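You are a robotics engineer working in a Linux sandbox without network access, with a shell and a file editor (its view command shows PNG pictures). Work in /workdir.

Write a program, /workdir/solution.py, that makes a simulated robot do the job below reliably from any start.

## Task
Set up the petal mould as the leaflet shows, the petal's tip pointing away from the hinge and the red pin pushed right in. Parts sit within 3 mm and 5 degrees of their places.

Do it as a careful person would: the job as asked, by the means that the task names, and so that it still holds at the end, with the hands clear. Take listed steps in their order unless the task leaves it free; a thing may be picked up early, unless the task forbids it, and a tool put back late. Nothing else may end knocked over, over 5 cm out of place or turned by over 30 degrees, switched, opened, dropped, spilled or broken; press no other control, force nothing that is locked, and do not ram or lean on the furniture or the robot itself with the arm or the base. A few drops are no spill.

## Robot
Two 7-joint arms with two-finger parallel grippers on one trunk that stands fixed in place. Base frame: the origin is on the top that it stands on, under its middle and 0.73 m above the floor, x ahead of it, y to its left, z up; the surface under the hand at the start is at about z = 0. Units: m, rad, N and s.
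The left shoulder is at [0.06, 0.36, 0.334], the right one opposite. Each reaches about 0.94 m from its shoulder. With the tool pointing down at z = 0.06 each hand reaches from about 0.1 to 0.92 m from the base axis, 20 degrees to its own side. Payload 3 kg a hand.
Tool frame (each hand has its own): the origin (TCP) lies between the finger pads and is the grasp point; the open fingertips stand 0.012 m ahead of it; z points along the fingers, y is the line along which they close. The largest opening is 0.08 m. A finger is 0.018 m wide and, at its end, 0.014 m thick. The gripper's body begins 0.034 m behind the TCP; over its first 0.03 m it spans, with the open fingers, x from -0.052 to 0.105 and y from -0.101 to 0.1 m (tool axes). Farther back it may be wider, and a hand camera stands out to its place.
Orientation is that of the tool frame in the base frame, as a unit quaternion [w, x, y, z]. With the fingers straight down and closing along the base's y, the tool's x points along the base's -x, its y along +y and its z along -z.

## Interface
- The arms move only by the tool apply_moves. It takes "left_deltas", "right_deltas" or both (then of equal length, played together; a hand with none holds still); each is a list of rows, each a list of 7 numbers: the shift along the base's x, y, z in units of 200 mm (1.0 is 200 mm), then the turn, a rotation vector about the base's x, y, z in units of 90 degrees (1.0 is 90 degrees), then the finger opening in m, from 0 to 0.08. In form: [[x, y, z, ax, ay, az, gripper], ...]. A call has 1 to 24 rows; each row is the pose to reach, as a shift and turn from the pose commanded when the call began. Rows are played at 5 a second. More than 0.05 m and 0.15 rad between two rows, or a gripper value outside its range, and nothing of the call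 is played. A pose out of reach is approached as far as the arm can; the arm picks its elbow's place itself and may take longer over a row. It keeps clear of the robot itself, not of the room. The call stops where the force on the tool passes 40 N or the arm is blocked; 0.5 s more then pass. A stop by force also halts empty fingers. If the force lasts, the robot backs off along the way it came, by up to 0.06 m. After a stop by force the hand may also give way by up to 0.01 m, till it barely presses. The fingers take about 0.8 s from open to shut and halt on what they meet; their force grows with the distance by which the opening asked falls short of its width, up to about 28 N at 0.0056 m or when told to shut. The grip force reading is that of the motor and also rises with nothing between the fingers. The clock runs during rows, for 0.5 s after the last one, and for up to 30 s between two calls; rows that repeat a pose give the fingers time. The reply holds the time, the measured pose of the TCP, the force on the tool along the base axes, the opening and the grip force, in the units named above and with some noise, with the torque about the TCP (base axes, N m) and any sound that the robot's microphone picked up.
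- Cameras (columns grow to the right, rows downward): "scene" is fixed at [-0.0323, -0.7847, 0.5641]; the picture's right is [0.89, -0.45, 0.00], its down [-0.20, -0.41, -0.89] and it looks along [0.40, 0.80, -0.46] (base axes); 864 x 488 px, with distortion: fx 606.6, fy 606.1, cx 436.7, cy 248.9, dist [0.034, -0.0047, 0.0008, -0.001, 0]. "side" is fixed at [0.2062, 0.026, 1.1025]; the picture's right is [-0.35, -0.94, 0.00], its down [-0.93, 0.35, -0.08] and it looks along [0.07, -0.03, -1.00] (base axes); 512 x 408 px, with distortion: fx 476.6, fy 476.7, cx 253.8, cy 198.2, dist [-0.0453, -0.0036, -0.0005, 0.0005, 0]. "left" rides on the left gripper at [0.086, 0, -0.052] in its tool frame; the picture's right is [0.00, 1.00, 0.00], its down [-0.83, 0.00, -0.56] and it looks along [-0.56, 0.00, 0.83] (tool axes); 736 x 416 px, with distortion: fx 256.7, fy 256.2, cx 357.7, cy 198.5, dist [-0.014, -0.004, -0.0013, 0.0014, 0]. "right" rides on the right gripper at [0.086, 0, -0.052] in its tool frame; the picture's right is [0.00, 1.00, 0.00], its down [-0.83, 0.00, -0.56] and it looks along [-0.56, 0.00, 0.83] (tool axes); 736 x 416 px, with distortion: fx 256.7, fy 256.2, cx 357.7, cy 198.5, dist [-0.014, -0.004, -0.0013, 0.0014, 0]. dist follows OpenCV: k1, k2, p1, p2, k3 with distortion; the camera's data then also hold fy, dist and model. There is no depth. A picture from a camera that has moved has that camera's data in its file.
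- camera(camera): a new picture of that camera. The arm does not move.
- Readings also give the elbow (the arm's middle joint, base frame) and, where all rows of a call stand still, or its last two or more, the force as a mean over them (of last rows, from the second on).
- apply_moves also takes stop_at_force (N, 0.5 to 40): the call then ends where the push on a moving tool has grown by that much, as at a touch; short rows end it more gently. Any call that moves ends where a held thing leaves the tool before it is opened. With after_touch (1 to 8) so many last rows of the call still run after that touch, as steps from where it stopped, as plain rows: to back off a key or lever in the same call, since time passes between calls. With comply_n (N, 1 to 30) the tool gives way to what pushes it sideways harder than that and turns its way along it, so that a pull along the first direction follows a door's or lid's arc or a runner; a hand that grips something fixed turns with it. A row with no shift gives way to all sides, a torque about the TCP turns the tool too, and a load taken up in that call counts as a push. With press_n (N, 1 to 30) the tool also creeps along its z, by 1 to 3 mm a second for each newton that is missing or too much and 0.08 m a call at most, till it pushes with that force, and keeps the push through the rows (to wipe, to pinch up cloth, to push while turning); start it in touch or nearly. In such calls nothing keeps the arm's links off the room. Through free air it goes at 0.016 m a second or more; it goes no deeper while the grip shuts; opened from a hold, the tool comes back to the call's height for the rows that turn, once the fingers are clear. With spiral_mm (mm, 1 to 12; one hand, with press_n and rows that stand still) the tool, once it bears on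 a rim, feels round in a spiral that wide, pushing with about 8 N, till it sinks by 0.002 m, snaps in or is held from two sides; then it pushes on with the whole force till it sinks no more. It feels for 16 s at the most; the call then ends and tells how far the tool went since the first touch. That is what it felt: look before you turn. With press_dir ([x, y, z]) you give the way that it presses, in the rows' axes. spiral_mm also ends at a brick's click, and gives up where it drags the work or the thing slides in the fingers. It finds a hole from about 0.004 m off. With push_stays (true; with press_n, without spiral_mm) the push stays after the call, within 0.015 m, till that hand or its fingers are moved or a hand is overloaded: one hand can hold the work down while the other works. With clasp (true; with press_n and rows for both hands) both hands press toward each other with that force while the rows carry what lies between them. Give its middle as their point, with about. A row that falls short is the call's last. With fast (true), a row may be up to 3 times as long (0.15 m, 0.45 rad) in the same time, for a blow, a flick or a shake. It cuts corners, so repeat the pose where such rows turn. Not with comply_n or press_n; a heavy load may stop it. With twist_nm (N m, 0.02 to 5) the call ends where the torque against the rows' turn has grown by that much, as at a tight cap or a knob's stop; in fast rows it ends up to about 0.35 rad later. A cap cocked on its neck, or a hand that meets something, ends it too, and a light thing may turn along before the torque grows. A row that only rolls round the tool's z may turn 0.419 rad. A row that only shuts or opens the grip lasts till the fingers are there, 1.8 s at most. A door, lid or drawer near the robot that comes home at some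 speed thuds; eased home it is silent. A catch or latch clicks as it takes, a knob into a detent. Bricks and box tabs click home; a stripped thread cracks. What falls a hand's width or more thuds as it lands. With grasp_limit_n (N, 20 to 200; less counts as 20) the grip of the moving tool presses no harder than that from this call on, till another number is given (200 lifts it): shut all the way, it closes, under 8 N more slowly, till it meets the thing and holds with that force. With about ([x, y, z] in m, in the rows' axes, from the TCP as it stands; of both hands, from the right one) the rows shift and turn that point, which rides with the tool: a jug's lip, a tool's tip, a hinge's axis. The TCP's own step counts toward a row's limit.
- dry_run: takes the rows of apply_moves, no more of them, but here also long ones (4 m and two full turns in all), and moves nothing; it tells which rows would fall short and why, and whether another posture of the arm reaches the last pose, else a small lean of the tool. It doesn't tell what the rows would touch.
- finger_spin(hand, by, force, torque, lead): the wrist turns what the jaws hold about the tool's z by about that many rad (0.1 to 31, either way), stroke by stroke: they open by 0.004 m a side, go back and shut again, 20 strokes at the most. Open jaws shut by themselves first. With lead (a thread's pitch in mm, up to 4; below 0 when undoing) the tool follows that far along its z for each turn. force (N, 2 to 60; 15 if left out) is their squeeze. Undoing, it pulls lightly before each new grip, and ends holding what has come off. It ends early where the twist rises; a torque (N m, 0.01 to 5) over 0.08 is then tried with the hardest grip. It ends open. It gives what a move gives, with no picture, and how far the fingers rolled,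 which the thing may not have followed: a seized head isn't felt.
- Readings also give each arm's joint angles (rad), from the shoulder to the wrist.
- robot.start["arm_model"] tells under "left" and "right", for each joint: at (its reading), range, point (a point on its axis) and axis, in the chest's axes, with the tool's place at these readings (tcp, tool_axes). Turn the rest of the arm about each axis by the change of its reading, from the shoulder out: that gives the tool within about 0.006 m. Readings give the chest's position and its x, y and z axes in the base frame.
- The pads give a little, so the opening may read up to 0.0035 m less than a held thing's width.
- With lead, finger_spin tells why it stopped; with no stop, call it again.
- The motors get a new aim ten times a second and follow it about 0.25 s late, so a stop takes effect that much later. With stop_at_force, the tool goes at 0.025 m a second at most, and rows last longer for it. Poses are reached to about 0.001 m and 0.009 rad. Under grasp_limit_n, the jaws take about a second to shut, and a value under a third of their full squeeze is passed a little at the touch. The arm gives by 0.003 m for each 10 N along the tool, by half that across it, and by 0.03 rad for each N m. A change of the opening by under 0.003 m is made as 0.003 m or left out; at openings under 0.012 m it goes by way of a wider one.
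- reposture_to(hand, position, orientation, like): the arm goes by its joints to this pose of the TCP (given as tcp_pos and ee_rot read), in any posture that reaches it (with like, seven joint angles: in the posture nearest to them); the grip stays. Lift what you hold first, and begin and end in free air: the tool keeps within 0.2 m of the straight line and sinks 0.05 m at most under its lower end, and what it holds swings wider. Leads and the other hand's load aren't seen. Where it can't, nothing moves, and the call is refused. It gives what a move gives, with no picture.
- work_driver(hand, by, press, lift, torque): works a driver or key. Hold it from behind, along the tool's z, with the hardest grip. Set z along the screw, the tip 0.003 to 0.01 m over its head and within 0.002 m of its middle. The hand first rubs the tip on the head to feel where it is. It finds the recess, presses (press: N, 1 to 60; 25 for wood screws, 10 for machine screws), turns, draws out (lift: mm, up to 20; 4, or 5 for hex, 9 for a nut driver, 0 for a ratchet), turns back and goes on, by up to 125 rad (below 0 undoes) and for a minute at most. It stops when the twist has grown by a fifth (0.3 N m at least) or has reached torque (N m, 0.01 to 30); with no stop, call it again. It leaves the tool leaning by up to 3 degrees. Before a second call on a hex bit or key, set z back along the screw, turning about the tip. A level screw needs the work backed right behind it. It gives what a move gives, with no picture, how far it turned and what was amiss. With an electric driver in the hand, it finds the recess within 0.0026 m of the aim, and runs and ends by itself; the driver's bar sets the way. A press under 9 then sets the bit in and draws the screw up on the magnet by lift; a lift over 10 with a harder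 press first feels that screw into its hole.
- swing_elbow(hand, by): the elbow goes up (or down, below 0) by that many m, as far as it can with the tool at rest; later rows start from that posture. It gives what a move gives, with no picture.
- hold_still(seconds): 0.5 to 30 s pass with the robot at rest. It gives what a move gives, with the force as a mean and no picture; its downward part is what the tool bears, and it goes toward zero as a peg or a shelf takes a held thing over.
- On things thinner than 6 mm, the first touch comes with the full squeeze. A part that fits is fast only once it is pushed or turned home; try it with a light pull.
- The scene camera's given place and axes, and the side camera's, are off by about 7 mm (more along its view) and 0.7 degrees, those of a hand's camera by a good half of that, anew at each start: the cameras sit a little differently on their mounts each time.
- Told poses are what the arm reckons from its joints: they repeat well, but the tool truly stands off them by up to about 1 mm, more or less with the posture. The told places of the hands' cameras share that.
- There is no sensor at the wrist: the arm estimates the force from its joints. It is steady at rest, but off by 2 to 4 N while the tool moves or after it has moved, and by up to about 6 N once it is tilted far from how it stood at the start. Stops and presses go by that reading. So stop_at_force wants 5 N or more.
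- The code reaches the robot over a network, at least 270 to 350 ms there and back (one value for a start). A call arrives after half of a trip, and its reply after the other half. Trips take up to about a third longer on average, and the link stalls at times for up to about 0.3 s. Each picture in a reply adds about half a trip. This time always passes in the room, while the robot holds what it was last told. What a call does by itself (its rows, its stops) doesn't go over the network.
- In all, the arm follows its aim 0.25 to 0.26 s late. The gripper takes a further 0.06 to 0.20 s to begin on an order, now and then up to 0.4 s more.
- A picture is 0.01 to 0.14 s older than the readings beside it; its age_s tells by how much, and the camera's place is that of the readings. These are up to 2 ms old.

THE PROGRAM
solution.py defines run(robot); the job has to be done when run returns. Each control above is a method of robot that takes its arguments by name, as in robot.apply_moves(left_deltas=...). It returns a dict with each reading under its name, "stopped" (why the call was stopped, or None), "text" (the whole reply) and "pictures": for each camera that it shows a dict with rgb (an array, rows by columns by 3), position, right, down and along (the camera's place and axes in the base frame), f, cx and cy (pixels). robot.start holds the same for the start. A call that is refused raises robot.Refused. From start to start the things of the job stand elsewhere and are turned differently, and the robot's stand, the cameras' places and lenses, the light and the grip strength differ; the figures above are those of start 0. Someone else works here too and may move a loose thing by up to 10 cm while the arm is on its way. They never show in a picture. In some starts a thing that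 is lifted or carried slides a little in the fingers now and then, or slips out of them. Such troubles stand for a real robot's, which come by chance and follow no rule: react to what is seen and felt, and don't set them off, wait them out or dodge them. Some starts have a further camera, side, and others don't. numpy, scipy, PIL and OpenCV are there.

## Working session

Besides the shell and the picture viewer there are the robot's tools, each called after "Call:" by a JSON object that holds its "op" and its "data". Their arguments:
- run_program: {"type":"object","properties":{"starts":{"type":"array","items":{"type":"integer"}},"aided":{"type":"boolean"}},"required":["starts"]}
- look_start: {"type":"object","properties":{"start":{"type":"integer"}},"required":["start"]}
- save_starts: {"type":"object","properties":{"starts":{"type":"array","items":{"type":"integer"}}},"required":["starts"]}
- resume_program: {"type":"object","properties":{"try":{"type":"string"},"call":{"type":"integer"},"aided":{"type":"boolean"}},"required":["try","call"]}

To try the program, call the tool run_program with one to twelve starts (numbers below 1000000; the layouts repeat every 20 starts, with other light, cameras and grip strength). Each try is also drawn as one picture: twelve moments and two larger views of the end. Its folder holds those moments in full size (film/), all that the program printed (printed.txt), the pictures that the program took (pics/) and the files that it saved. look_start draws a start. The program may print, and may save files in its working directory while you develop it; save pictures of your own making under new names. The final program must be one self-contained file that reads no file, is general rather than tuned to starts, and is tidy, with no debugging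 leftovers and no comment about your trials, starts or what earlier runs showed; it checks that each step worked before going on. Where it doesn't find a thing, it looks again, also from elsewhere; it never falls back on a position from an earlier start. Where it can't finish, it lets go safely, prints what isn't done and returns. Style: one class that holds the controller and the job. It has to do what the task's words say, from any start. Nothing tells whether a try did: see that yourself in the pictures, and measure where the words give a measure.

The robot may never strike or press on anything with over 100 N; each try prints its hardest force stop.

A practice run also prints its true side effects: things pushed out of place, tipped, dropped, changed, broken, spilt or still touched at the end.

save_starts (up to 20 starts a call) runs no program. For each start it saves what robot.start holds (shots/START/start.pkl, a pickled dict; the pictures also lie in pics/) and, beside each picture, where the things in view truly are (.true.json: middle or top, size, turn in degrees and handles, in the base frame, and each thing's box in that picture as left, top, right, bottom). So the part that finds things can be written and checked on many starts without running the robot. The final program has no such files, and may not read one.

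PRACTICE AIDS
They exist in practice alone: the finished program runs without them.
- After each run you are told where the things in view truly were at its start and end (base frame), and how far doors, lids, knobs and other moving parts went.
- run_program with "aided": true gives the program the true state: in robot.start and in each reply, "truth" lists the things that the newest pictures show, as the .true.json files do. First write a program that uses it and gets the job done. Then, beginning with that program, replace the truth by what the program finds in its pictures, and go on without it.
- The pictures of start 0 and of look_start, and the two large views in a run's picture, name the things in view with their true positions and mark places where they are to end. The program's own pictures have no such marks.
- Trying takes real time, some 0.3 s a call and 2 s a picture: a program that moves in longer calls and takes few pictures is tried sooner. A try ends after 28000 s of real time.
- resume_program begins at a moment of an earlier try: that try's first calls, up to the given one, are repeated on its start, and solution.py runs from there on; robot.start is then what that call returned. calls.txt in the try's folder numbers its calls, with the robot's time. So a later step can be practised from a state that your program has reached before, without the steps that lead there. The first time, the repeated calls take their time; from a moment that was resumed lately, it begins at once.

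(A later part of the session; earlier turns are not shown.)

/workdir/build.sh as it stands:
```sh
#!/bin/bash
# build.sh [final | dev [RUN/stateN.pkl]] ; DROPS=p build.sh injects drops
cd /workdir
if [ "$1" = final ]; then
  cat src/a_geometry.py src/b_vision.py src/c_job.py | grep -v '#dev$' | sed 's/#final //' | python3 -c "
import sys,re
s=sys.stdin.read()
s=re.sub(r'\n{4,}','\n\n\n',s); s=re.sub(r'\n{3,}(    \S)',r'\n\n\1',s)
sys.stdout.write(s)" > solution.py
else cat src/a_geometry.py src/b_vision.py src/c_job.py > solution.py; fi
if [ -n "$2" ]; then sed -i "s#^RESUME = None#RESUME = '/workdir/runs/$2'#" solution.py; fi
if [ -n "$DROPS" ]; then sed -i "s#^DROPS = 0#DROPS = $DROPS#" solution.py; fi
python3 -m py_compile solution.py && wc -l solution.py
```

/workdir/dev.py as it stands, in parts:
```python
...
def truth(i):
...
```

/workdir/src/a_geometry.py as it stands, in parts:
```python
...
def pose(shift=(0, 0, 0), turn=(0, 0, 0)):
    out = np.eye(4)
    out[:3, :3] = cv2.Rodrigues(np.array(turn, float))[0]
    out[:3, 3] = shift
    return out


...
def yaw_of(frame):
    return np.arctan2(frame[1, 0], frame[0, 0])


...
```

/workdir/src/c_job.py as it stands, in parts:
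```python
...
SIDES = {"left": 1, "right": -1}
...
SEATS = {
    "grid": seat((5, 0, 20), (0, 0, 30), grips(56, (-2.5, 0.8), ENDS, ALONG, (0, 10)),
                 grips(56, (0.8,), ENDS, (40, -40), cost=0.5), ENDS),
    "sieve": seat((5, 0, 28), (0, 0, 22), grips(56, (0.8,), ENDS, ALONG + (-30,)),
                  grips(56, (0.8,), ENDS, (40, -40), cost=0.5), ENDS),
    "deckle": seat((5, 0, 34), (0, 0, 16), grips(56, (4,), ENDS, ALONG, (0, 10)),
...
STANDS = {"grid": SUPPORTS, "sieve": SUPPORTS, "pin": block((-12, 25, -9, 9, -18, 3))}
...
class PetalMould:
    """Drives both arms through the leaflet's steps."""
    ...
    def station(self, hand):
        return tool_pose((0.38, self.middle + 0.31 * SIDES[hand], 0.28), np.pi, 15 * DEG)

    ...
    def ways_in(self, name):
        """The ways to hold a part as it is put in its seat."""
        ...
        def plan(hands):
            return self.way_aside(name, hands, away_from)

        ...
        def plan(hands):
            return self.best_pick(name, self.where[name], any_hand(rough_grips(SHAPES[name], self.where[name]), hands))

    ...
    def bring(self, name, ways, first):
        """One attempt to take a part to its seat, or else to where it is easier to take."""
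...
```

```bash
cd /workdir && cat src/b_vision.py
```

```text
# ---------------------------------------------------------------- vision

# Ranges of log(R/G), log(B/G) and log(G), with the board's blue at (-0.30, 0.31, 0).
COLOURS = {
    "pale": ((-0.10, 0.14), (-0.18, 0.10), (0.10, 2.0)),
    "black": ((-0.12, 0.14), (-0.15, 0.12), (-3.0, 0.05)),
    "steel": ((-0.14, 0.18), (-0.22, 0.16), (-0.8, 2.0)),
    "brass": ((0.02, 0.35), (-1.60, -0.15), (0.0, 2.0)),
    "bright": ((-0.10, 0.30), (-1.60, 0.10), (0.10, 2.0)),
    "beech": ((0.10, 0.34), (-0.55, -0.18), (-0.05, 1.2)),
    "brown": ((0.27, 0.60), (-0.55, -0.12), (-1.5, 0.25)),
    "purple": ((0.35, 1.20), (0.22, 0.90), (-2.0, 0.6)),
    "red": ((0.62, 2.00), (-0.40, 0.15), (-2.0, 0.6)),
    "blue": ((-0.60, -0.16), (0.16, 0.60), (-1.2, 0.8)),
}
FOUND = 0.4         # least rank of a fit that counts as a sighting
CELL = 0.0025       # grain of the plan in which things are searched for
PLAN_X, PLAN_Y = np.arange(0.10, 0.72, CELL), np.arange(-0.68, 0.72, CELL)


def slack_of(shift, turn):
    return np.r_[np.array(shift) * MM, np.array(turn) * DEG]


LYING = slack_of((6, 6, 0.3), (0.1, 0.1, 6))
TILTED = slack_of((4, 4, 4), (4, 4, 3))
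ASKEW = slack_of((10, 10, 12), (12, 12, 8))
GRIPPED = slack_of((4, 0.7, 3), (0.5, 3, 0.7))
SEATED = slack_of((0.7, 0.7, 0.1), (0.05, 0.05, 0.7))


def looks(colour, height, outlines, yaws, levels=(0,), doubts=(0,), pivot=0):
    """How a thing looks from above: outlines at a height over its origin, which lies at one of the levels.

    doubts: turns about the pivot, a place on its X axis, that the outlines hardly tell apart.
    """
    about = pose((pivot * MM, 0, 0))
    return SimpleNamespace(colour=colour, height=height, outlines=outlines, yaws=yaws, levels=levels,
                           doubts=[about @ yawed(doubt * DEG) @ inverse(about) for doubt in doubts])


PLATE, EITHER_WAY = rectangle(-70, 70, -28, 28), (0, 180)
LOOKS = {
    "base": looks("pale", 14.4, [rectangle(-130, 130, -55, 55)], range(0, 180, 5), doubts=EITHER_WAY),
    "leaflet": looks("pale", 2, [rectangle(1, 16, -210, 210)], np.arange(-30, 31, 1.5), levels=(-9,)),
    "plunger": looks("purple", 24, [petal()], range(0, 360, 8), doubts=EITHER_WAY),
    "pin": looks("red", 0, [rectangle(-32, -13, -9, 9), rectangle(-12, 30, -4, 4)], range(0, 360, 5),
                 levels=(18, 7), doubts=(0, 6, -6), pivot=-22),
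    "sieve": looks("bright", 6, [PLATE], range(0, 180, 6), levels=(10, 0)),
    "grid": looks("black", 8, [PLATE], range(0, 180, 6), levels=(10, 0)),
    "weight": looks("black", 25.6, [circle(22)], [0]),
    "lever": looks("brown", 20, [rectangle(-106, 106, -8, 8)], range(0, 180, 3), doubts=EITHER_WAY),
    "deckle": looks("beech", 20, [PLATE, petal(1.5)], range(0, 360, 6), doubts=EITHER_WAY),
}


def make_view(picture, tool, opening, mount, blue):
    """Prepares a hand camera's picture. `blue` is the board's colour if the board is out of sight."""
    left, _, right = np.linalg.svd(np.column_stack([picture["right"], picture["down"], picture["along"]]))
    told = pose(picture["position"])
    told[:3, :3] = left @ right
    rgb = picture["rgb"].astype(np.float32)
    soft = cv2.GaussianBlur(rgb, (0, 0), 0.9) + 4
    bluish = (soft[..., 2] > 1.25 * soft[..., 0]) & (soft[..., 2] > 1.06 * soft[..., 1]) & (soft[..., 1] > soft[..., 0])
    if bluish.mean() > 0.04:
        blue = np.median(soft[bluish], axis=0)
    red, green, blueness = np.log(soft / blue).transpose(2, 0, 1)
    view = SimpleNamespace(
        told=told, tool=tool, camera=told @ mount, blue=blue,
        image=cv2.GaussianBlur(rgb, (0, 0), 0.6) * np.float32(88 / blue[1]),
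        tone=np.stack([red - green - 0.30, blueness - green + 0.31, green], axis=2).astype(np.float32),
        focal=np.array([picture["f"], picture.get("fy", picture["f"])]),
        middle=np.array([picture["cx"], picture["cy"]]), dist=np.array(picture.get("dist", np.zeros(5))))
    hidden = np.ones(rgb.shape[:2], np.uint8)
    hidden[5:int(0.925 * len(rgb)), 5:-5] = 0
    for x0, x1, y0, y1, z0, z1 in finger_boxes(max(opening - 2 * MM, 0)):
        corners = np.array(spots((x0 - 1, x1 + 1), (y0, y1 + 3 * np.sign(y1)), (z0, z1 + 1.5))) * MM
        cv2.fillConvexPoly(hidden, cv2.convexHull(project(view, carried(view.tool, corners)).astype(np.int32)), 1)
    view.free = (1 - hidden).astype(np.float32)
    return view


def project(view, points, camera=None):
    camera = view.camera if camera is None else camera
    local = (points - camera[:3, 3]) @ camera[:3, :3]
    flat = np.clip(local[..., :2] / np.maximum(local[..., 2:], 1e-4), -2, 2)
    x, y = flat[..., 0], flat[..., 1]
    k1, k2, p1, p2, k3 = view.dist
    r2 = x * x + y * y
    gain = 1 + r2 * (k1 + r2 * (k2 + r2 * k3))
    bent = np.stack([x * gain + 2 * p1 * x * y + p2 * (r2 + 2 * x * x),
                     y * gain + 2 * p2 * x * y + p1 * (r2 + 2 * y * y)], axis=-1)
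    return bent * view.focal + view.middle


def sample(image, pixels, method=cv2.INTER_LINEAR):
    shape = pixels.shape[:-1] + image.shape[2:]
    if not pixels.size:
        return np.zeros(shape, np.float32)
    table = pixels.astype(np.float32).reshape(len(pixels), -1, 2)
    return cv2.remap(image, table, None, method).reshape(shape)


def likeness(tone, colour):
    low, high = np.array(COLOURS[colour], np.float32).T
    outside = np.maximum(low - tone, tone - high) / np.array([0.08, 0.08, 0.2], np.float32)
    return np.clip(1 - outside.max(-1), 0, 1)


def passage(planes, start, ray):
    """The shares of their length at which rays enter and leave a convex solid."""
    normals, offsets = planes
    slope = ray @ normals.T
    cut = (offsets - 0.15 * MM - start @ normals.T) / np.where(np.abs(slope) < 1e-12, 1e-12, slope)
    return np.where(slope < 0, cut, 0).max(1), np.where(slope >= 0, cut, 1).min(1)


def in_sight(view, points, things):
    """Which points are in the picture and hidden neither by the hand nor by the things."""
    seen = sample(view.free, project(view, points)) > 0.99
    for shape, frame in things:
        index = np.flatnonzero(seen)
        into = inverse(frame)
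        start = carried(into, points[index])
        ray = carried(into, view.camera[:3, 3]) - start
        for planes in shape.planes:
            enter, leave = passage(planes, start, ray)
            hidden = enter < leave
            if shape.bore:
                bore_enter, bore_leave = passage(shape.bore, start, ray)
                hidden &= (bore_enter > enter) | (bore_leave < leave)
            seen[index[hidden]] = False
    return seen


def shown_edges(view, shape, frame, others):
    """Indices of the edge points that show and have no parallel edge close by, and the share in sight."""
    sight = unit(carried(inverse(frame), view.camera[:3, 3]) - shape.points)
    a, b = (sight * shape.face1).sum(1), (sight * shape.face2).sum(1)
    index = np.flatnonzero(np.where(shape.rounded, a * b < 0, np.maximum(a, b) > 0.05))
    facing = len(index)
    index = index[in_sight(view, carried(frame, shape.points[index]), [(shape, frame), *others])]
    share = len(index) / facing
    if len(index) > 1:
        pixels, along = edge_pixels(view, shape, frame, index)
        i, j = cKDTree(pixels).query_pairs(4.0, output_type="ndarray").T
        step = pixels[j] - pixels[i]
        spacing = np.abs(step[:, 0] * along[i, 1] - step[:, 1] * along[i, 0])
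        crowded = (np.abs((along[i] * along[j]).sum(1)) > 0.9) & (spacing > 0.7) & (spacing < 2.2)
        index = np.delete(index, np.r_[i[crowded], j[crowded]])
    return index, share


def edge_pixels(view, shape, frame, index):
    pixels = project(view, carried(frame, shape.points[index]))
    ahead = project(view, carried(frame, shape.points[index] + 0.1 * MM * shape.along[index]))
    return pixels, unit(ahead - pixels)


def match_edges(view, shape, frame, index, span):
    """Finds the picture's edge across each model point: its pixel, normal, offset and strength.

    Span and offset count pixels, or thirds of a millimetre for points so near that a pixel is less.
    """
    pixels, along = edge_pixels(view, shape, frame, index)
    depth = carried(inverse(view.camera) @ frame, shape.points[index])[:, 2:]
    zoom = np.maximum(1, view.focal[0] * MM / 3 / depth)
    across = np.c_[-along[:, 1], along[:, 0]] * zoom
    steps = np.arange(-span - 1, span + 1.01, 0.5)
    line = pixels[:, None] + steps[:, None] * across[:, None]
    profile = sum(sample(view.image, line + side * along[:, None], cv2.INTER_CUBIC) for side in (-1.2, 0, 1.2)) / 3
    slope = np.linalg.norm(profile[:, 2:] - profile[:, :-2], axis=2)
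    inner, offsets = slope[:, 1:-1], steps[2:-2]
    peaks = (inner > slope[:, :-2]) & (inner >= slope[:, 2:])
    merit = np.where(peaks, np.sqrt(inner) * np.exp(-0.5 * (offsets / (0.7 * span)) ** 2) * (inner > 3), 0)
    best, rows = merit.argmax(1), np.arange(len(index))
    before, top, after = (slope[rows, best + k] for k in range(3))
    offset = offsets[best] + np.clip(0.25 * (before - after) / np.minimum(before - 2 * top + after, -1e-6), -0.5, 0.5)
    strength = np.clip((top - 2.5) / 6, 0, 1) * (merit.max(1) > 0)
    return pixels + offset[:, None] * across, across / zoom ** 2, offset, strength


def robust_step(residuals, size, weights, prior, scale):
    """One robust least-squares solve; `prior` gives further, plain residuals."""
    def total(change):
        miss = residuals(change) / scale
        return np.r_[0.5 * weights * np.sign(miss) * np.sqrt(np.log1p(miss ** 2)), prior(change)]
    return least_squares(total, np.zeros(size), method="lm", x_scale=MM, max_nfev=12 * size).x


def fit(view, shape, start, slack, others=(), spans=(8, 5, 3, 2, 1.5), pivot=np.eye(4)):
    """Fits a shape to a view. `slack` is the start's uncertainty along and about the pivot's axes."""
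    total = np.zeros(6)

    def placed(change):
        return start @ pivot @ pose(change[:3], change[3:]) @ inverse(pivot)

    for span in spans:
        frame = placed(total)
        index, _ = shown_edges(view, shape, frame, others)
        if len(index) < 10:
            break
        found, across, _, strength = match_edges(view, shape, frame, index, span)
        points = shape.points[index]
        total = total + robust_step(
            lambda d: ((project(view, carried(placed(total + d), points)) - found) * across).sum(1),
            6, strength, lambda d: (total + d) / slack, max(0.5, span / 3))
    return judge(view, shape, placed(total), others)


def judge(view, shape, frame, others=()):
    """How well edges and colours bear out a pose: a rank from 0 to 1 and the share in sight."""
    index, share = shown_edges(view, shape, frame, others)
    result = SimpleNamespace(pose=frame, rank=0.0, edges=0.0, colour=0.0, share=share)
    result.view = view  #dev
    if len(index) < 10:
        return result
    _, _, offset, strength = match_edges(view, shape, frame, index, 1.5)
    result.edges = (strength * np.exp(-0.5 * (offset / 0.8) ** 2)).mean()
    votes = []
    for colour, places in shape.paint:
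        places = carried(frame, places)
        places = places[in_sight(view, places, others)]
        votes.extend(likeness(sample(view.tone, project(view, places)), colour))
    result.colour = np.mean(votes) if votes else 0.7
    result.rank = result.edges * result.colour * share ** 0.25
    return result


def best_first(results):
    return sorted(results, key=lambda result: -result.rank)


def calibrate(views, shape, start):
    """The camera's offset on its mount, and the shape's place on the board, from several views."""
    total = np.zeros(9)
    slack = np.r_[np.full(3, 4 * MM), np.full(3, 0.4 * DEG), 0.05, 0.05, 0.3]

    def state(change):
        return pose(change[:3], change[3:6]), start @ yawed(change[8], (change[6], change[7], 0))

    for span in (12, 9, 7, 5, 4, 3, 2, 1.5, 1.5):
        mount, frame = state(total)
        matches = []
        for view in views:
            view.camera = view.told @ mount
            index, _ = shown_edges(view, shape, frame, ())
            if span > 6:
                index = index[shape.rounded[index]]
            matches.append((view, shape.points[index], *match_edges(view, shape, frame, index, span)))

        def residuals(change):
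            offset, place = state(total + change)
            return np.concatenate([((project(v, carried(place, points), v.told @ offset) - found) * across).sum(1)
                                   for v, points, found, across, _, _ in matches])

        total = total + robust_step(residuals, 9, 0.4 * np.concatenate([m[5] for m in matches]),
                                    lambda d: (total + d) / slack, max(0.5, span / 3))
    mount, frame = state(total)
    for view in views:
        view.camera = view.told @ mount
    return mount, frame, np.mean([judge(view, shape, frame).edges for view in views])


def plan_picture(view, xs, ys, height, colour, things):
    """The view laid flat on a level plane: likeness to a colour and the lie of its edges."""
    pixels = project(view, np.stack([*np.meshgrid(xs, ys), np.full((len(ys), len(xs)), height)], axis=2))
    free = view.free.copy()
    for shape, frame in things:
        corners = carried(frame, shape.sparse)
        corners = corners[carried(inverse(view.camera), corners)[:, 2] > 0.02]
        if len(corners) > 2:
            cv2.fillConvexPoly(free, cv2.convexHull(project(view, corners).astype(np.int32)), 0)
    valid = cv2.erode((sample(free, pixels) > 0.99).astype(np.float32), np.ones((3, 3)))
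    tone = sample(view.tone, pixels)
    dx, dy = (cv2.Sobel(tone, cv2.CV_32F, *order, scale=1 / 8) for order in ((1, 0), (0, 1)))
    energy = (dx * dx + dy * dy).sum(2) + 0.05 ** 2
    layers = [likeness(tone, colour), (dx * dx - dy * dy).sum(2) / energy, 2 * (dx * dy).sum(2) / energy]
    return np.stack(layers, axis=2) * valid[..., None]


def board_extent(views):
    """The least and the greatest (x, y) of the blue board."""
    blue = np.max([plan_picture(view, PLAN_X, PLAN_Y, BOARD, "blue", ())[..., 0] for view in views], axis=0)
    rows, columns = np.nonzero(cv2.erode(blue, np.ones((5, 5))) > 0.8)
    return np.percentile(np.c_[PLAN_X[columns], PLAN_Y[rows]], (0.3, 99.7), axis=0)


def stencil(outlines, yaw):
    """What plan_picture gives for the first outline filled with colour and edges along all of them."""
    outlines = [carried(yawed(yaw), lifted(o, 0))[:, :2] * MM / CELL for o in outlines]
    half = int(max(np.abs(o).max() for o in outlines)) + 5
    inside = np.zeros((2 * half + 1,) * 2, np.uint8)
    for outline, value in zip(outlines, (1, 0)):
        cv2.fillPoly(inside, [np.round((outline + half) * 16).astype(np.int32)], value, shift=4)
    around = cv2.dilate(inside, np.ones((7, 7))) - inside
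    layers = np.zeros(inside.shape + (3,), np.float32)
    layers[..., 0] = inside / inside.sum() - around / around.sum()
    count = 0
    for outline in outlines:
        for a, b in zip(outline, np.roll(outline, -1, 0)):
            angle = 2 * np.arctan2(a[0] - b[0], b[1] - a[1])
            for x, y in np.round(np.linspace(a, b, int(np.linalg.norm(b - a)) + 2)[:-1]).astype(int) + half:
                layers[y, x, 1:] += np.cos(angle), np.sin(angle)
                count += 1
    layers[..., 1:] /= count
    return layers


def likely_places(view, look, level, things, around=None):
    """The flat poses at which a thing's outlines match a view best, anywhere or around a pose."""
    xs, ys = PLAN_X, PLAN_Y
    if around is not None:
        radius = 0.12 + MM * np.abs(look.outlines[0]).max()
        xs, ys = (np.arange(middle - radius, middle + radius, CELL) for middle in around[:2, 3])
    layers = plan_picture(view, xs, ys, level + look.height * MM, look.colour, things)
    if layers[..., 0].sum() < 10:
        return []
    best, best_yaw = np.zeros((2, len(ys), len(xs)), np.float32)
    for yaw in np.array(look.yaws) * DEG:
        pattern = stencil(look.outlines, yaw)
        padded = cv2.copyMakeBorder(layers, *[len(pattern) // 2] * 4, cv2.BORDER_CONSTANT)
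        match = cv2.matchTemplate(padded, pattern, cv2.TM_CCORR)
        best_yaw[match > best] = yaw
        best = np.maximum(best, match)
    places = []
    while len(places) < 3 and best.max() > 0.4:
        row, column = np.unravel_index(best.argmax(), best.shape)
        places.append(yawed(best_yaw[row, column], (xs[column], ys[row], level)))
        cv2.circle(best, (int(column), int(row)), 6, 0, -1)
    return places


def flattened(frame, levels):
    level = min(levels, key=lambda level: abs(BOARD + level * MM - frame[2, 3]))
    return yawed(yaw_of(frame), (*frame[:2, 3], BOARD + level * MM))


def fit_loose(view, shape, start, slack, others):
    """A fit that may leave the level. It ranks lower, the more so if it sinks into something."""
    result = fit(view, shape, start, slack, others)
    sunk = min(lowest(shape.sparse, result.pose), clearance(shape, result.pose, others, 0))
    result.rank += 0.02 * min(0, sunk / MM + 3) - 0.1
    return result


def search(view, name, others, last, around, riders=()):
    """Fits of a thing that lies about on the board. riders: (shape, pose) of what sits on it."""
    look, shape = LOOKS[name], SHAPES[name]
    starts = [] if last is None else [flattened(last, look.levels)]
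    for level in look.levels:
        starts += likely_places(view, look, BOARD + level * MM, others, around)
    results = [fit(view, shape, start, LYING, others + [(rider, start @ on) for rider, on in riders])
               for start in [start @ doubt for start in starts for doubt in look.doubts]]
    for result in results:
        result.rank -= 0.06 * (abs(result.pose[2, 3] - BOARD - look.levels[0] * MM) > 3 * MM)
    if name in SEATS:
        starts = [result.pose for result in best_first(results)[:3]] + ([] if last is None else [last])
        results += [fit_loose(view, shape, start, TILTED, others) for start in starts]
    return results


def search_askew(view, name, others, around):
    """Fits of a part that lies at a slant, or on top of the mould."""
    look, shape = LOOKS[name], SHAPES[name]
    places = [place for level in (8, 28, 50, 75, 105)
              for place in likely_places(view, look, BOARD + level * MM, (), around)[:2]]
    slants = [pose(turn=np.array(turn) * DEG) for turn in ((0, 0, 0), (20, 0, 0), (-20, 0, 0), (0, 14, 0), (0, -14, 0))]
    rough = [fit(view, shape, place @ doubt @ slant, ASKEW, others, (10, 6, 4))
             for place, doubt, slant in product(places, look.doubts, slants)]
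    return [fit_loose(view, shape, result.pose, ASKEW, others) for result in best_first(rough)[:6]]


def fit_gripped(view, shape, last, others):
    """Fits a part that is free to slide and to pitch in the fingers. `last` is its pose in the tool's frame."""
    def attempt(x, y, pitch, spans):
        start = view.tool @ pose((x * MM, y * MM, 0), (0, pitch * DEG, 0)) @ last
        return fit(view, shape, start, GRIPPED, others, spans, inverse(last))

    def worth(result):
        gap, turn = apart(view.tool, result.pose @ inverse(last))
        return result.edges * (1 + result.colour) / 2 * result.share ** 0.25 - 0.004 * (gap / MM + turn / DEG)

    results = [attempt(0, 0, 0, (8, 5, 3, 2, 1.5))]
    if results[0].edges < 0.75 or not near(view.tool, results[0].pose @ inverse(last), 2 * MM, 2 * DEG):
        rough = [attempt(*start, (10, 6, 4)) for start in product((0, 5, -5), (1, -1), (0, 4, -4, 9, -9))]
        for result in sorted(rough, key=worth)[-4:]:
            held = inverse(view.tool) @ result.pose
            results.append(fit(view, shape, result.pose, GRIPPED, others, (5, 3, 2, 1.5), inverse(held)))
    return max(results, key=worth)
```

```bash
cd /workdir && cat src/a_geometry.py; cat t_plan.py; cat t_dig.py; cat ed.py; cat ev.sh lg.sh
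```

```text
"""Sets up the petal mould: grid, sieve, deckle, plunger, lever, hinge pin, weight.

Every part has a model of its edges. The models are fitted to the pictures of
the hand cameras, whose mounts are first calibrated on the mould's base.
Poses are 4 x 4 matrices in the robot's base frame. Models are written in mm,
with +X towards the petal's tip, the lever's peg or the pin's point.
"""
from functools import lru_cache
from itertools import islice, product
from types import SimpleNamespace

import cv2
import numpy as np
from scipy.optimize import least_squares
from scipy.spatial import cKDTree
from scipy.spatial.transform import Rotation

MM = 0.001
DEG = np.pi / 180
BOARD = 0.009       # height of the craft board's top over the table


# ---------------------------------------------------------------- poses

def pose(shift=(0, 0, 0), turn=(0, 0, 0)):
    out = np.eye(4)
    out[:3, :3] = cv2.Rodrigues(np.array(turn, float))[0]
    out[:3, 3] = shift
    return out


def yawed(angle, shift=(0, 0, 0)):
    return pose(shift, (0, 0, angle))


def inverse(frame):
    return np.linalg.inv(frame)


def carried(frame, points):
    return points @ frame[:3, :3].T + frame[:3, 3]


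def lowest(points, frame):
    return carried(frame, points)[:, 2].min()


def raised(frame, height):
    return pose((0, 0, height)) @ frame


def turn_of(frame):
    return Rotation.from_matrix(frame[:3, :3]).as_rotvec()


def yaw_of(frame):
    return np.arctan2(frame[1, 0], frame[0, 0])


def tilt_of(frame):
    return np.arccos(np.clip(frame[2, 2], -1, 1))


def wrapped(angle):
    return (angle + np.pi) % (2 * np.pi) - np.pi


def apart(a, b):
    """Distance and angle between two poses."""
    return np.linalg.norm(a[:3, 3] - b[:3, 3]), np.linalg.norm(turn_of(inverse(a) @ b))


def near(a, b, distance, angle):
    gap, turn = apart(a, b)
    return gap < distance and turn < angle


def unit(vectors):
    return vectors / (np.linalg.norm(vectors, axis=-1, keepdims=True) + 1e-15)


def tool_pose(place, heading, lean=0.0):
    """Fingers down, the camera on the side of `heading`; `lean` lifts the camera."""
    return yawed(heading, place) @ pose(turn=(np.pi, 0, 0)) @ pose(turn=(0, lean, 0))


# ---------------------------------------------------------------- models

def circle(radius, middle=(0, 0), count=24):
    angles = np.arange(count) * 2 * np.pi / count
    return np.c_[np.cos(angles), np.sin(angles)] * radius + middle


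def rectangle(x0, x1, y0, y1):
    return np.array([[x0, y0], [x1, y0], [x1, y1], [x0, y1]], float)


def lifted(outline, level, axis=2):
    return np.insert(np.array(outline, float), axis, level, axis=1)


def prism(outline, low, high, axis=2):
    return [lifted(outline, low, axis), lifted(outline, high, axis)]


def turned(profile, middle=(0, 0), axis=2, count=24):
    return [lifted(circle(radius, middle, count), level, axis) for level, radius in profile]


def petal(grow=0.0):
    x = np.linspace(-55, 55, 12)
    half = np.array([10.1, 13.7, 16.7, 19.3, 20.8, 21.5, 21.0, 19.7, 17.2, 13.3, 8.4, 3.0])
    outline = np.vstack([np.c_[x, -half], np.c_[x, half][::-1]])
    along = unit(np.roll(outline, -1, 0) - outline)
    after = np.c_[along[:, 1], -along[:, 0]]
    before = np.roll(after, 1, 0)
    return outline + grow * (after + before) / (1 + (after * before).sum(1))[:, None]


def rounded_slab(length, width, height, radius):
    rings = []
    for level, start in ((radius, -90), (height - radius, 0)):
        for rise in (start + np.arange(0, 91, 30)) * DEG:
            r = radius * np.cos(rise) + 0.05
            outline = [(sx * (length / 2 - radius) + r * np.cos(a), sy * (width / 2 - radius) + r * np.sin(a))
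                       for k, (sx, sy) in enumerate([(1, 1), (-1, 1), (-1, -1), (1, -1)])
                       for a in (90 * k + np.arange(0, 91, 30)) * DEG]
            rings.append(lifted(outline, level + radius * np.sin(rise)))
    return rings


def convex_solid(rings):
    """Bounding planes and edges (ends, normals of both faces) of a stack of rings."""
    rings = np.array(rings) * MM
    ahead = np.roll(rings, -1, 1)
    sides = unit(np.cross(ahead[1:] - rings[:-1], rings[1:] - ahead[:-1]))
    sides *= np.sign((sides * (rings[1:] + ahead[:-1] - 2 * rings.mean((0, 1)))).sum())
    axis = unit(rings[-1].mean(0) - rings[0].mean(0))
    cap = np.tile(axis, (1, rings.shape[1], 1))
    faces = np.concatenate([-cap, sides, cap])
    edges = [(rings[i, j], ahead[i, j], faces[i, j], faces[i + 1, j]) for i, j in np.ndindex(rings.shape[:2])]
    edges += [(rings[i, j], rings[i + 1, j], sides[i, j - 1], sides[i, j]) for i, j in np.ndindex(sides.shape[:2])]
    normals = np.vstack([sides.reshape(-1, 3), -axis, axis])
    return (normals, (rings.reshape(-1, 3) @ normals.T).max(0)), edges


def model(solids, lines=(), paint=(), boxes=None, step=2.0, bore=None):
    """A thing: points along its edges, solids that hide, boxes that bump, spots of known colour.

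    lines: (outline, normal) of holes and seams in a face. paint: (colour, spots).
    boxes: (x0, x1, y0, y1, z0, z1, corner radius); those of the solids if left out.
    bore: a solid that is cut out, so that one sees through it.
    """
    planes, edges = [], []
    for rings in solids:
        bounds, more = convex_solid(rings)
        planes.append(bounds)
        edges += more
    creases = len(edges)
    for outline, normal in lines:
        edges += [(a * MM, b * MM, normal, normal) for a, b in zip(outline, np.roll(outline, -1, 0))]
    start, end, face1, face2 = (np.array(column, float) for column in zip(*edges))
    counts = np.maximum(1, np.round(np.linalg.norm(end - start, axis=1) / (step * MM))).astype(int)
    edge = np.repeat(np.arange(len(edges)), counts)
    share = np.concatenate([(np.arange(n) + 0.5) / n for n in counts])
    points = start[edge] + share[:, None] * (end - start)[edge]
    exposed = sum((points @ n.T - d).max(1) < 0.2 * MM for n, d in planes) < 2
    edge, points = edge[exposed], points[exposed]
    if boxes is None:
        boxes = [np.r_[np.c_[np.vstack(r).min(0), np.vstack(r).max(0)].ravel(), 0] for r in solids]
    boxes = np.array(boxes, float) * MM
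    sparse = points[np.unique(np.round(points / (5 * MM)), axis=0, return_index=True)[1]]
    return SimpleNamespace(
        points=points, along=unit(end - start)[edge], face1=face1[edge], face2=face2[edge], edge=edge,
        rounded=((face1 * face2).sum(1)[edge] > 0.84) & (edge < creases),
        planes=planes, bore=bore and convex_solid(bore)[0],
        paint=[(colour, np.array(spots, float) * MM) for colour, spots in paint], sparse=sparse,
        box_middle=(boxes[:, 0:6:2] + boxes[:, 1:6:2]) / 2, box_half=(boxes[:, 1:6:2] - boxes[:, 0:6:2]) / 2,
        box_round=boxes[:, 6], reach=np.linalg.norm(points, axis=1).max())


def block(*boxes):
    return model([prism(rectangle(*box[:4]), *box[4:]) for box in boxes], step=6.0)


def spots(xs, ys, zs):
    return list(product(xs, ys, zs))


def base_model():
    solids, lines = [rounded_slab(260, 110, 14.4, 3.6)], []
    for a in (1, -1):
        for b in (1, -1):
            side = [(b * 28.6, 5), (b * 33.5, 5), (b * 33.5, 44), (b * 31, 44), (b * 28.6, 39.5)]
            end = [(5 + a * x, z) for x, z in ((70.6, 5), (75.7, 5), (75.7, 44), (73.1, 44), (70.6, 39.5))]
            solids += [prism(side, 5 + a * 46, 5 + a * 73, axis=0), prism(end, b * 12, b * 33.7, axis=1)]
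        cheek = [(a * y, z) for y, z in ((8.7, 5), (16.6, 5), (16.6, 108), (11.6, 108), (8.7, 103.4))]
        solids += [prism(rectangle(5 + a * 48, 5 + a * 66, -30, 30), 5, 20), prism(cheek, -114.5, -82.9, axis=0)]
        lines.append((lifted(circle(4.4, (-99.7, 92), 16), a * 16.6, axis=1), (0, a, 0)))
    back = [(-121.8, 5), (-114.3, 5), (-114.3, 103), (-117.4, 108), (-121.8, 108)]
    solids += [prism(back, -16.6, 16.6, axis=1), prism(rectangle(-115, -94.6, -10, 10), 5, 82)]
    return model(solids, lines, [("pale", spots((-120, -60, 0, 60, 100, 120), (-45, 45), (14.5,)))], step=3.0)


def leaflet_model():
    face = prism([(0, 2), (3, 0), (144, 261), (141, 263)], -210, 210, axis=1)
    steps = [(0.536 * z, 193, -210, 210, z, z + 15, 0) for z in range(0, 260, 15)]
    return model([face], [], [("pale", spots((3.5,), range(-200, 201, 40), (9,)))], steps, step=4.0)


def part_models():
    plate, up = rectangle(-70, 70, -28, 28), (0, 0, 1)
    slots = [(lifted(rectangle(x - 2.1, x + 2.1, -22, 22), 8), up) for x in np.arange(-6, 7) * 10.36]
    rim = np.arange(-60, 61, 20)
    return {
        "base": base_model(),
        "leaflet": leaflet_model(),
        "grid": model([prism(plate, 0, 8)], slots, [("black", spots(rim, (-25, 25), (8,)))]),
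        "sieve": model([prism(plate, 0, 6)], [(lifted(rectangle(-64.2, 64.2, -22.4, 22.4), 6), up)],
                       [("brass", spots(rim, (-25.2, 25.2), (6,))), ("pale", spots(rim, (-12, 12), (6,)))]),
        "deckle": model([prism(plate, 0, 20)], [(lifted(petal(0.85), level), up) for level in (0, 17)],
                        [("beech", spots((-64, -45, 45, 64), (-22, 22), (20,)) + spots((-64, 64), (0,), (20,)))],
                        bore=prism(petal(1.3), -1, 21)),
        "plunger": model([prism(petal(), 0, 24), turned([(10, 9), (48, 9)])], [],
                         [("purple", spots((-48, -35, -20, 20, 35), (-6, 6), (24,)) + [(47, 0, 24), (0, 0, 48)])],
                         [(-55, 55, -10, 10, 0, 24, 4), (-45, 40, -21, 21, 0, 24, 20), (-9, 9, -9, 9, 0, 48, 9)]),
        "lever": model([prism(rectangle(-106, 106, -8, 8), 0, 20), turned([(10, 4), (39, 4), (42, 2.2)], (93, 0), 2, 16)],
                       [(lifted(circle(4.3, (-92, 10), 16), 8 * a, axis=1), (0, a, 0)) for a in (1, -1)],
                       [("brown", spots(np.arange(-100, 81, 15), (0,), (20,))),
                        ("steel", spots((93,), (0,), (28, 31, 34, 37)))]),
        "pin": model([turned([(-32, 7.5), (-30.9, 8.5), (-29.5, 9), (-12.6, 9)], axis=0),
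                      turned([(-20, 4), (28, 4), (32, 1.3)], axis=0, count=16)], [],
                     [("red", spots((-26, -22, -18), (-5, 5), (2,))), ("steel", spots((0, 8, 14), (0,), (0,)))]),
        "weight": model([turned([(0, 22), (25.6, 22)], count=36)], [(lifted(circle(5.3, count=16), 25.6), up)],
                        [("black", lifted(circle(14, count=10), 25.6))], [(-22, 22, -22, 22, 0, 26, 22)]),
    }


SHAPES = part_models()


def finger_boxes(opening):
    """Tip and shank of both fingers, in mm in the tool's frame."""
    half = opening / MM / 2
    return [(-x, x, side * (half + near), side * (half + far), z0, z1) for side in (1, -1)
            for x, near, far, z0, z1 in ((9.5, 0, 14.5, -8, 12), (11, 3, 21, -20, -8), (11, 8, 28, -36, -20))]


@lru_cache
def hand_model(opening):
    body, camera, wrist = (-52, 36, -102, 102, -110, -34), (30, 112, -20, 20, -95, -40), (-65, 65, -65, 65, -260, -110)
    return block(body, camera, wrist, *finger_boxes(opening))


def box_distance(shape, points):
    beyond = np.abs(points[:, None] - shape.box_middle) - shape.box_half
    plan = beyond[..., :2] + shape.box_round[:, None]
    across = np.linalg.norm(np.maximum(plan, 0), axis=2) + np.minimum(plan.max(2), 0) - shape.box_round
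    both = np.stack([across, beyond[..., 2]], axis=2)
    return (np.linalg.norm(np.maximum(both, 0), axis=2) + np.minimum(both.max(2), 0)).min()


def clearance(shape, frame, things, enough=0.03):
    """Least gap between a posed shape and a list of (shape, pose), up to `enough`."""
    gap = enough
    for other, where in things:
        between = inverse(where) @ frame
        if np.linalg.norm(between[:3, 3]) > shape.reach + other.reach + gap:
            continue
        for a, b, into in ((shape, other, between), (other, shape, inverse(between))):
            points = carried(into, a.sparse)
            low, high = (b.box_middle - b.box_half).min(0), (b.box_middle + b.box_half).max(0)
            points = points[((points > low - enough) & (points < high + enough)).all(1)]
            if len(points):
                gap = min(gap, box_distance(b, points))
    return gap
from dev import *
import sys
class R: start={'clock':0,**{h+'_tcp_pos':[0,0,0] for h in SIDES},**{h+'_ee_rot':[0,0,1,0] for h in SIDES}}
def job(i):
    j=PetalMould(R()); T=truth(i); j.where=dict(T); j.middle=T['base'][1,3]
    j.tool=lambda h: j.station(h)
    j.stands={name: (box, j.where[name]) for name, box in STANDS.items()}
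    j.board=np.array([[0.187,j.middle-0.408],[0.513,j.middle+0.398]])
    return j
def desc(w): return f'{w.hand[0]} h{np.degrees(yaw_of(w.grip.pose)):.0f} x{w.grip.pose[0,3]*1000:.0f} z{w.grip.pose[2,3]*1000:.0f} l{np.degrees(np.arcsin(w.grip.pose[2,0])):.0f} o{w.opening*1000:.0f} m{w.merit:.1f}'
if __name__=='__main__':
  for i in range(20):
    j=job(i); s=''; t=time.time()
    for n in SEATS:
        for k in range(3):
            w=j.best_pick(n,j.where[n],j.ways_in(n))
            if w and (k or w.merit>=j.ways_in(n)[0].merit+0.7): break
            def pick(o,ways):
                global s
                s+=f'  ASIDE {o} {desc(ways[0])} {show(j.where[o])} -> {show(ways[0].spot)}'; j.where[o]=ways[0].spot
            j.pick=pick
            try: j.make_room(n,w is None)
            except RuntimeError as e: s+=' !!'+str(e); break
        if not w or w.merit<2.6 or k: s+=f' | {n[:3]} '+('NONE' if w is None else desc(w))
        j.seated[n]=SEATS[n].pose; del j.where[n]
    print(i,s,f'{time.time()-t:.0f}s')
from dev import *
import sys
from t_plan import R
def load(f):
    j=PetalMould(R()); vars(j).update(pickle.load(open(f,'rb'))); j.tool=lambda h: j.station(h)
    j.stands={n:(STANDS[n],T) for n,(s,T) in j.stands.items()}
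    return j
def desc(w,j,n):
    t=j.where[n]@w.grip.pose
    return f'{w.hand} tcp {np.round(t[:3,3]*1000)} head {np.degrees(yaw_of(t)):.0f} tilt {180-np.degrees(tilt_of(t)):.0f} w {w.grip.width*1000:.0f} o {w.opening*1000:.0f} cost {w.grip.cost:.1f} m {w.merit:.1f} rough {w.grip.rough}'
if __name__=='__main__':
  for a in sys.argv[1:]:
    f=a if a.endswith('pkl') else sorted(glob.glob(f'runs/{a}/state*.pkl'),key=lambda f:int(f.split('state')[1][:-4]))[-1]
    j=load(f); n=[n for n in SEATS if n not in j.seated][0]; t=time.time()
    def pick(o,plan):
        w=plan(SIDES); print('   pick',o,desc(w,j,o),'rest %.0f'%np.degrees(tilt_of(resting(M[o],w.grip.pose,w.grip.width))))
    j.pick=pick
    print(f,n,show(j.where[n])); j.bring(n,j.ways_in(n),False); print('   %.0fs'%(time.time()-t))
    t=time.time(); G=rough_grips(M[n],j.where[n]); t1=time.time()-t; w=j.best_pick(n,j.where[n],any_hand(G,SIDES)); print('   rough',len(G),w and desc(w,j,n),'%.1f %.1f'%(t1,time.time()-t))
import re
class F:
    def __init__(s,p): s.p='src/'+p; s.s=open(s.p).read()
    def rep(s,a,b,n=1):
        assert s.s.count(a)==n,(a,s.s.count(a)); s.s=s.s.replace(a,b)
    def method(s,name,new):
        m=re.search(r'    def '+name+r'\(self.*?(?=\n    def |\n    # ---|\n\nRESUME)',s.s,re.S)
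        s.s=s.s[:m.start()]+new.strip('\n')+'\n'+s.s[m.end():]
    def func(s,name,new):
        m=re.search(r'^def '+name+r'\(.*?(?=\n\n\n|\Z)',s.s,re.S|re.M)
        s.s=s.s[:m.start()]+new.strip('\n')+s.s[m.end():]
    def save(s): open(s.p,'w').write(s.s if s.s.endswith('\n') else s.s+'\n')
#!/bin/bash
# ev.sh RUN... : only the notable events
for r in "$@"; do for d in /workdir/runs/$r*; do echo "== $(basename $d)"; ./lg.sh $(basename $d) 2>/dev/null | awk '/ inspect /{ for(i=1;i<=NF;i++) if($i=="r" && $(i+1)<0.55) print; next} / short /{ gsub(/[][]/,""); if ($3>2) print; next} /left the tool|blocked|passed its|TEXT|aside|no way|refused|MOVED|pinched|NOTE| spot .* r 0\.[0-4]| check .* e 0\.[0-4]| held .* e 0\.[0-4]/' | sed -E 's/ err \[[^]]*\] F \[[^]]*\]//; s/; the commanded.*//' | awk '!(/MOVED/ && $1<30)' | cut -c1-120; done; done
#!/bin/bash
# lg.sh RUN [from] [to] : log without routine lines
f=$(ls -d /workdir/runs/$1* | head -1)/log.txt
awk -v a=${2:-0} -v b=${3:-99999} '{n=substr($1,2)+0} n>=a && n<=b' $f | grep -vE "^\[[0-9]+ [0-9]+s\]   move.*(q3 [-0-9.]+|;) $" | awk '!/ spot / || /MOVED/ || $(NF-6)<0.6' | grep -vE "base .* rank 0.00|hardest press|stops so far|head pan" | sed -E 's/, /,/g; s/rank/r/; s/ q7? .*stopped in/ STOP/; s/\((left|right) hand\): the//; s/np.float64//g; s/^\[([0-9]+) [0-9]+s\] +/\1 /; s/-0\.0([],])/0\1/g; s/\.0([],])/\1/g; s/^([0-9]+) (base|held|check) [0-9]+/\1 \2/' | cut -c1-170
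```

```bash
cd /workdir && cat > t_plan.py <<'EOF'
from dev import *
import sys
from multiprocessing import Pool
class R: start={'clock':0,**{h+'_tcp_pos':[0,0,0] for h in SIDES},**{h+'_ee_rot':[0,0,1,0] for h in SIDES}}
def job(i):
    j=PetalMould(R()); T=truth(i); j.where=dict(T); j.middle=T['base'][1,3]
    j.tool=lambda h: j.station(h)
    j.stands={name: (box, j.where[name]) for name, box in STANDS.items()}
    j.board=np.array([[0.187,j.middle-0.408],[0.513,j.middle+0.398]])
    return j
def desc(w): return f'{w.hand[0]} h{np.degrees(yaw_of(w.grip.pose)):.0f} x{w.grip.pose[0,3]*1000:.0f} z{w.grip.pose[2,3]*1000:.0f} l{np.degrees(np.arcsin(w.grip.pose[2,0])):.0f} o{w.opening*1000:.0f} m{w.merit:.1f}'
def one(i):
    j=job(i); out=[]; t=time.time()
    for n in SEATS:
        done=[]
        def pick(o,plan):
            w=plan(SIDES)
            if hasattr(w,'spot'):
                out.append(f'ASIDE {o} {desc(w)}'); j.where[o]=w.spot
            elif w.grip.rough: out.append('ROUGH '+o)
            else:
                done.append(1)
                if w.merit<2.4: out.append(f'{o} {desc(w)}')
        j.pick=pick
        for k in range(4):
            try: j.bring(n,j.ways_in(n),k==0)
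            except RuntimeError as e: out.append('!!'+str(e)); break
            if done: break
        else: out.append('NOT '+n)
        j.seated[n]=SEATS[n].pose; del j.where[n]
    return f'{i} '+' | '.join(out)+f' {time.time()-t:.0f}s'
if __name__=='__main__':
    with Pool(4) as p:
        for s in p.imap(one,range(20)): print(s)
EOF
./build.sh && nproc && time python3 t_plan.py
```

```text
1536 solution.py
2
0 ASIDE sieve r h0 x40 z13 l0 o72 m2.6 | ASIDE deckle l h0 x0 z16 l0 o72 m4.0 13s
1 ASIDE deckle l h0 x0 z16 l0 o72 m4.0 2s
2 ASIDE plunger l h15 x0 z42 l10 o34 m2.3 16s
3 ASIDE deckle l h0 x0 z16 l0 o72 m4.0 | ASIDE lever r h180 x-38 z15 l0 o32 m4.0 4s
4  1s
5 ASIDE lever r h180 x-38 z15 l0 o32 m4.0 | pin r h0 x-26 z4 l0 o34 m2.4 3s
6 ASIDE deckle l h180 x-26 z16 l0 o72 m3.7 5s
7  1s
8 ASIDE deckle l h90 x-63 z16 l0 o30 m2.7 3s
9  1s
10 ASIDE deckle l h0 x0 z16 l0 o72 m4.0 2s
11  1s
12 ASIDE lever r h180 x-38 z15 l0 o32 m4.0 | pin r h0 x-26 z4 l0 o34 m2.4 3s
13 ASIDE deckle l h180 x0 z16 l0 o72 m4.0 2s
14  1s
15  1s
16  1s
17  1s
18 ASIDE deckle l h180 x-14 z16 l0 o72 m3.9 2s
19  1s
real	0m17.163s
user	0m33.545s
sys	0m0.120s
```

Call:
{"op": "run_program", "data": {"starts": [37,38,39,72,28,45]}}

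```text
start 37: the program ran to its end; ended at 514 s after 260 calls; force stops 0; side effects: none; picture: runs/017_start37/film.png
truly, at the start (base frame, m): drain grid middle [0.365, 0.32, 0.023], turned -90.0 degrees; wire sieve plate middle [0.365, -0.26, 0.022], turned -90.0 degrees; petal deckle middle [0.498, 0.356, 0.019], turned 35.0 degrees; petal plunger middle [0.429, 0.149, 0.033], turned 89.0 degrees; press lever middle [0.492, -0.305, 0.03], turned -96.0 degrees; hinge pin middle [0.452, -0.07, 0.027], turned -90.0 degrees; iron weight middle [0.401, 0.031, 0.022], turned 10.0 degrees; petal mould leaflet middle [0.628, 0.051, 0.133], turned -89.0 degrees
truly, at the end (base frame, m): drain grid middle [0.275, 0.031, 0.033], turned 90.0 degrees; wire sieve plate middle [0.275, 0.03, 0.04], turned -90.0 degrees; petal deckle middle [0.275, 0.03, 0.053], turned -90.0 degrees; petal plunger middle [0.276, 0.03, 0.067], turned -90.0 degrees; press lever middle [0.275, 0.042, 0.112], turned -90.0 degrees; hinge pin middle [0.27, 0.134, 0.102], turned -90.0 degrees; iron weight middle [0.276, -0.051, 0.123], turned -49.0 degrees; mould base middle [0.275, 0.035, 0.063], turned -90.0 degrees; blue craft board middle [0.35, 0.03, 0.014], turned -90.0 degrees; petal mould leaflet middle [0.628, 0.051, 0.133], turned -89.0 degrees

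start 38: the program ran to its end; ended at 447 s after 220 calls; force stops 0; side effects: none; picture: runs/017_start38/film.png
truly, at the start (base frame, m): drain grid middle [0.365, 0.32, 0.023], turned -90.0 degrees; wire sieve plate middle [0.365, -0.26, 0.022], turned -90.0 degrees; petal deckle middle [0.465, 0.3, 0.019], turned -90.0 degrees; petal plunger middle [0.404, 0.11, 0.033], turned 116.0 degrees; press lever middle [0.497, -0.293, 0.03], turned -140.0 degrees; hinge pin middle [0.452, -0.07, 0.027], turned -90.0 degrees; iron weight middle [0.326, -0.145, 0.022], turned 87.0 degrees; petal mould leaflet middle [0.625, 0.03, 0.133], turned -90.0 degrees
truly, at the end (base frame, m): drain grid middle [0.275, 0.03, 0.033], turned -90.0 degrees; wire sieve plate middle [0.275, 0.03, 0.04], turned -90.0 degrees; petal deckle middle [0.275, 0.031, 0.053], turned -90.0 degrees; petal plunger middle [0.275, 0.031, 0.067], turned -89.0 degrees; press lever middle [0.275, 0.042, 0.112], turned -90.0 degrees; hinge pin middle [0.27, 0.134, 0.102], turned -90.0 degrees; iron weight middle [0.275, -0.052, 0.123], turned 87.0 degrees; mould base middle [0.275, 0.035, 0.063], turned -90.0 degrees; blue craft board middle [0.35, 0.03, 0.014], turned -90.0 degrees; petal mould leaflet middle [0.625, 0.03, 0.133], turned -90.0 degrees

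start 39: the program ran to its end; ended at 766 s after 342 calls; force stops 2, the hardest at 40 N; side effects: none; picture: runs/017_start39/film.png
truly, at the start (base frame, m): drain grid middle [0.365, 0.37, 0.023], turned -90.0 degrees; wire sieve plate middle [0.365, -0.21, 0.022], turned -90.0 degrees; petal deckle middle [0.51, 0.423, 0.019], turned -75.0 degrees; petal plunger middle [0.447, 0.114, 0.033], turned 53.0 degrees; press lever middle [0.426, -0.271, 0.03], turned 85.0 degrees; hinge pin middle [0.452, -0.02, 0.027], turned -90.0 degrees; iron weight middle [0.379, 0.009, 0.022], turned -164.0 degrees; petal mould leaflet middle [0.625, 0.08, 0.133], turned -90.0 degrees; blue craft board middle [0.35, 0.08, 0.014], turned -90.0 degrees
truly, at the end (base frame, m): drain grid middle [0.275, 0.08, 0.033], turned 90.0 degrees; wire sieve plate middle [0.275, 0.08, 0.04], turned -90.0 degrees; petal deckle middle [0.275, 0.08, 0.053], turned -90.0 degrees; petal plunger middle [0.275, 0.08, 0.067], turned -91.0 degrees; press lever middle [0.275, 0.093, 0.112], turned -91.0 degrees; hinge pin middle [0.27, 0.184, 0.102], turned 90.0 degrees; iron weight middle [0.274, -0.001, 0.123], turned 157.0 degrees; mould base middle [0.275, 0.085, 0.063], turned -90.0 degrees; blue craft board middle [0.35, 0.08, 0.014], turned -90.0 degrees; petal mould leaflet middle [0.625, 0.08, 0.133], turned -90.0 degrees

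start 72: the program ran to its end; ended at 797 s after 326 calls; force stops 0; side effects: none; picture: runs/017_start72/film.png
truly, at the start (base frame, m): drain grid middle [0.365, 0.32, 0.023], turned -90.0 degrees; wire sieve plate middle [0.365, -0.26, 0.022], turned -90.0 degrees; petal deckle middle [0.477, 0.332, 0.019], turned -124.0 degrees; petal plunger middle [0.411, 0.088, 0.033], turned -157.0 degrees; press lever middle [0.443, -0.2, 0.03], turned 87.0 degrees; hinge pin middle [0.452, -0.07, 0.027], turned -90.0 degrees; iron weight middle [0.406, -0.015, 0.022], turned 144.0 degrees; petal mould leaflet middle [0.625, 0.03, 0.133], turned -90.0 degrees; blue craft board middle [0.35, 0.03, 0.014], turned -90.0 degrees; mould base middle [0.275, 0.035, 0.063], turned -90.0 degrees
truly, at the end (base frame, m): drain grid middle [0.275, 0.03, 0.033], turned 90.0 degrees; wire sieve plate middle [0.338, 0.03, 0.023], turned -90.0 degrees; petal deckle middle [0.477, 0.332, 0.019], turned -124.0 degrees; petal plunger middle [0.423, 0.087, 0.033], turned 120.0 degrees; press lever middle [0.443, -0.2, 0.03], turned 87.0 degrees; hinge pin middle [0.452, -0.07, 0.027], turned -90.0 degrees; iron weight middle [0.403, 0.185, 0.022], turned 172.0 degrees; mould base middle [0.275, 0.035, 0.063], turned -90.0 degrees; blue craft board middle [0.35, 0.03, 0.014], turned -90.0 degrees; petal mould leaflet middle [0.625, 0.03, 0.133], turned -90.0 degrees
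Stopped: the sieve could not be put in. Not in place: sieve, deckle, plunger, lever, pin, weight

start 28: the program ran to its end; ended at 466 s after 220 calls; force stops 0; side effects: none; picture: runs/017_start28/film.png
truly, at the start (base frame, m): drain grid middle [0.365, 0.32, 0.023], turned -90.0 degrees; wire sieve plate middle [0.365, -0.26, 0.022], turned -90.0 degrees; petal deckle middle [0.438, 0.328, 0.019], turned 88.0 degrees; petal plunger middle [0.437, 0.09, 0.033], turned -153.0 degrees; press lever middle [0.456, -0.319, 0.03], turned 80.0 degrees; hinge pin middle [0.452, -0.07, 0.027], turned -90.0 degrees; iron weight middle [0.418, -0.007, 0.022], turned -102.0 degrees; petal mould leaflet middle [0.632, 0.118, 0.133], turned -91.0 degrees; blue craft board middle [0.35, 0.03, 0.014], turned -90.0 degrees; mould base middle [0.275, 0.035, 0.063], turned -90.0 degrees
truly, at the end (base frame, m): drain grid middle [0.275, 0.031, 0.033], turned -90.0 degrees; wire sieve plate middle [0.276, 0.031, 0.04], turned -90.0 degrees; petal deckle middle [0.276, 0.031, 0.053], turned -90.0 degrees; petal plunger middle [0.276, 0.03, 0.067], turned -91.0 degrees; press lever middle [0.275, 0.043, 0.112], turned -90.0 degrees; hinge pin middle [0.27, 0.135, 0.102], turned -90.0 degrees; iron weight middle [0.276, -0.05, 0.123], turned -161.0 degrees; petal mould leaflet middle [0.632, 0.118, 0.133], turned -91.0 degrees; mould base middle [0.275, 0.035, 0.063], turned -90.0 degrees; blue craft board middle [0.35, 0.03, 0.014], turned -90.0 degrees

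start 45: the program ran to its end; ended at 1650 s after 508 calls; force stops 1, the hardest at 40 N; side effects: none; picture: runs/017_start45/film.png
truly, at the start (base frame, m): drain grid middle [0.365, 0.32, 0.023], turned -90.0 degrees; wire sieve plate middle [0.365, -0.26, 0.022], turned -90.0 degrees; petal deckle middle [0.478, 0.338, 0.019], turned 46.0 degrees; petal plunger middle [0.413, 0.148, 0.033], turned -117.0 degrees; press lever middle [0.48, -0.205, 0.03], turned 76.0 degrees; hinge pin middle [0.452, -0.07, 0.027], turned -90.0 degrees; iron weight middle [0.416, -0.01, 0.022], turned -99.0 degrees; petal mould leaflet middle [0.625, 0.03, 0.133], turned -90.0 degrees; blue craft board middle [0.35, 0.03, 0.014], turned -90.0 degrees
truly, at the end (base frame, m): drain grid middle [0.282, 0.033, 0.033], turned 86.0 degrees; wire sieve plate middle [0.282, 0.032, 0.04], turned -94.0 degrees; petal deckle middle [0.283, 0.032, 0.053], turned -94.0 degrees; petal plunger middle [0.283, 0.032, 0.067], turned -95.0 degrees; press lever middle [0.282, 0.043, 0.112], turned -94.0 degrees; hinge pin middle [0.184, 0.139, 0.013], turned -93.0 degrees; iron weight middle [0.416, -0.01, 0.022], turned -99.0 degrees; mould base middle [0.283, 0.037, 0.063], turned -94.0 degrees; blue craft board middle [0.35, 0.03, 0.014], turned -90.0 degrees; petal mould leaflet middle [0.625, 0.03, 0.133], turned -90.0 degrees
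Stopped: the pin could not be put in. Not in place: pin, weight
```

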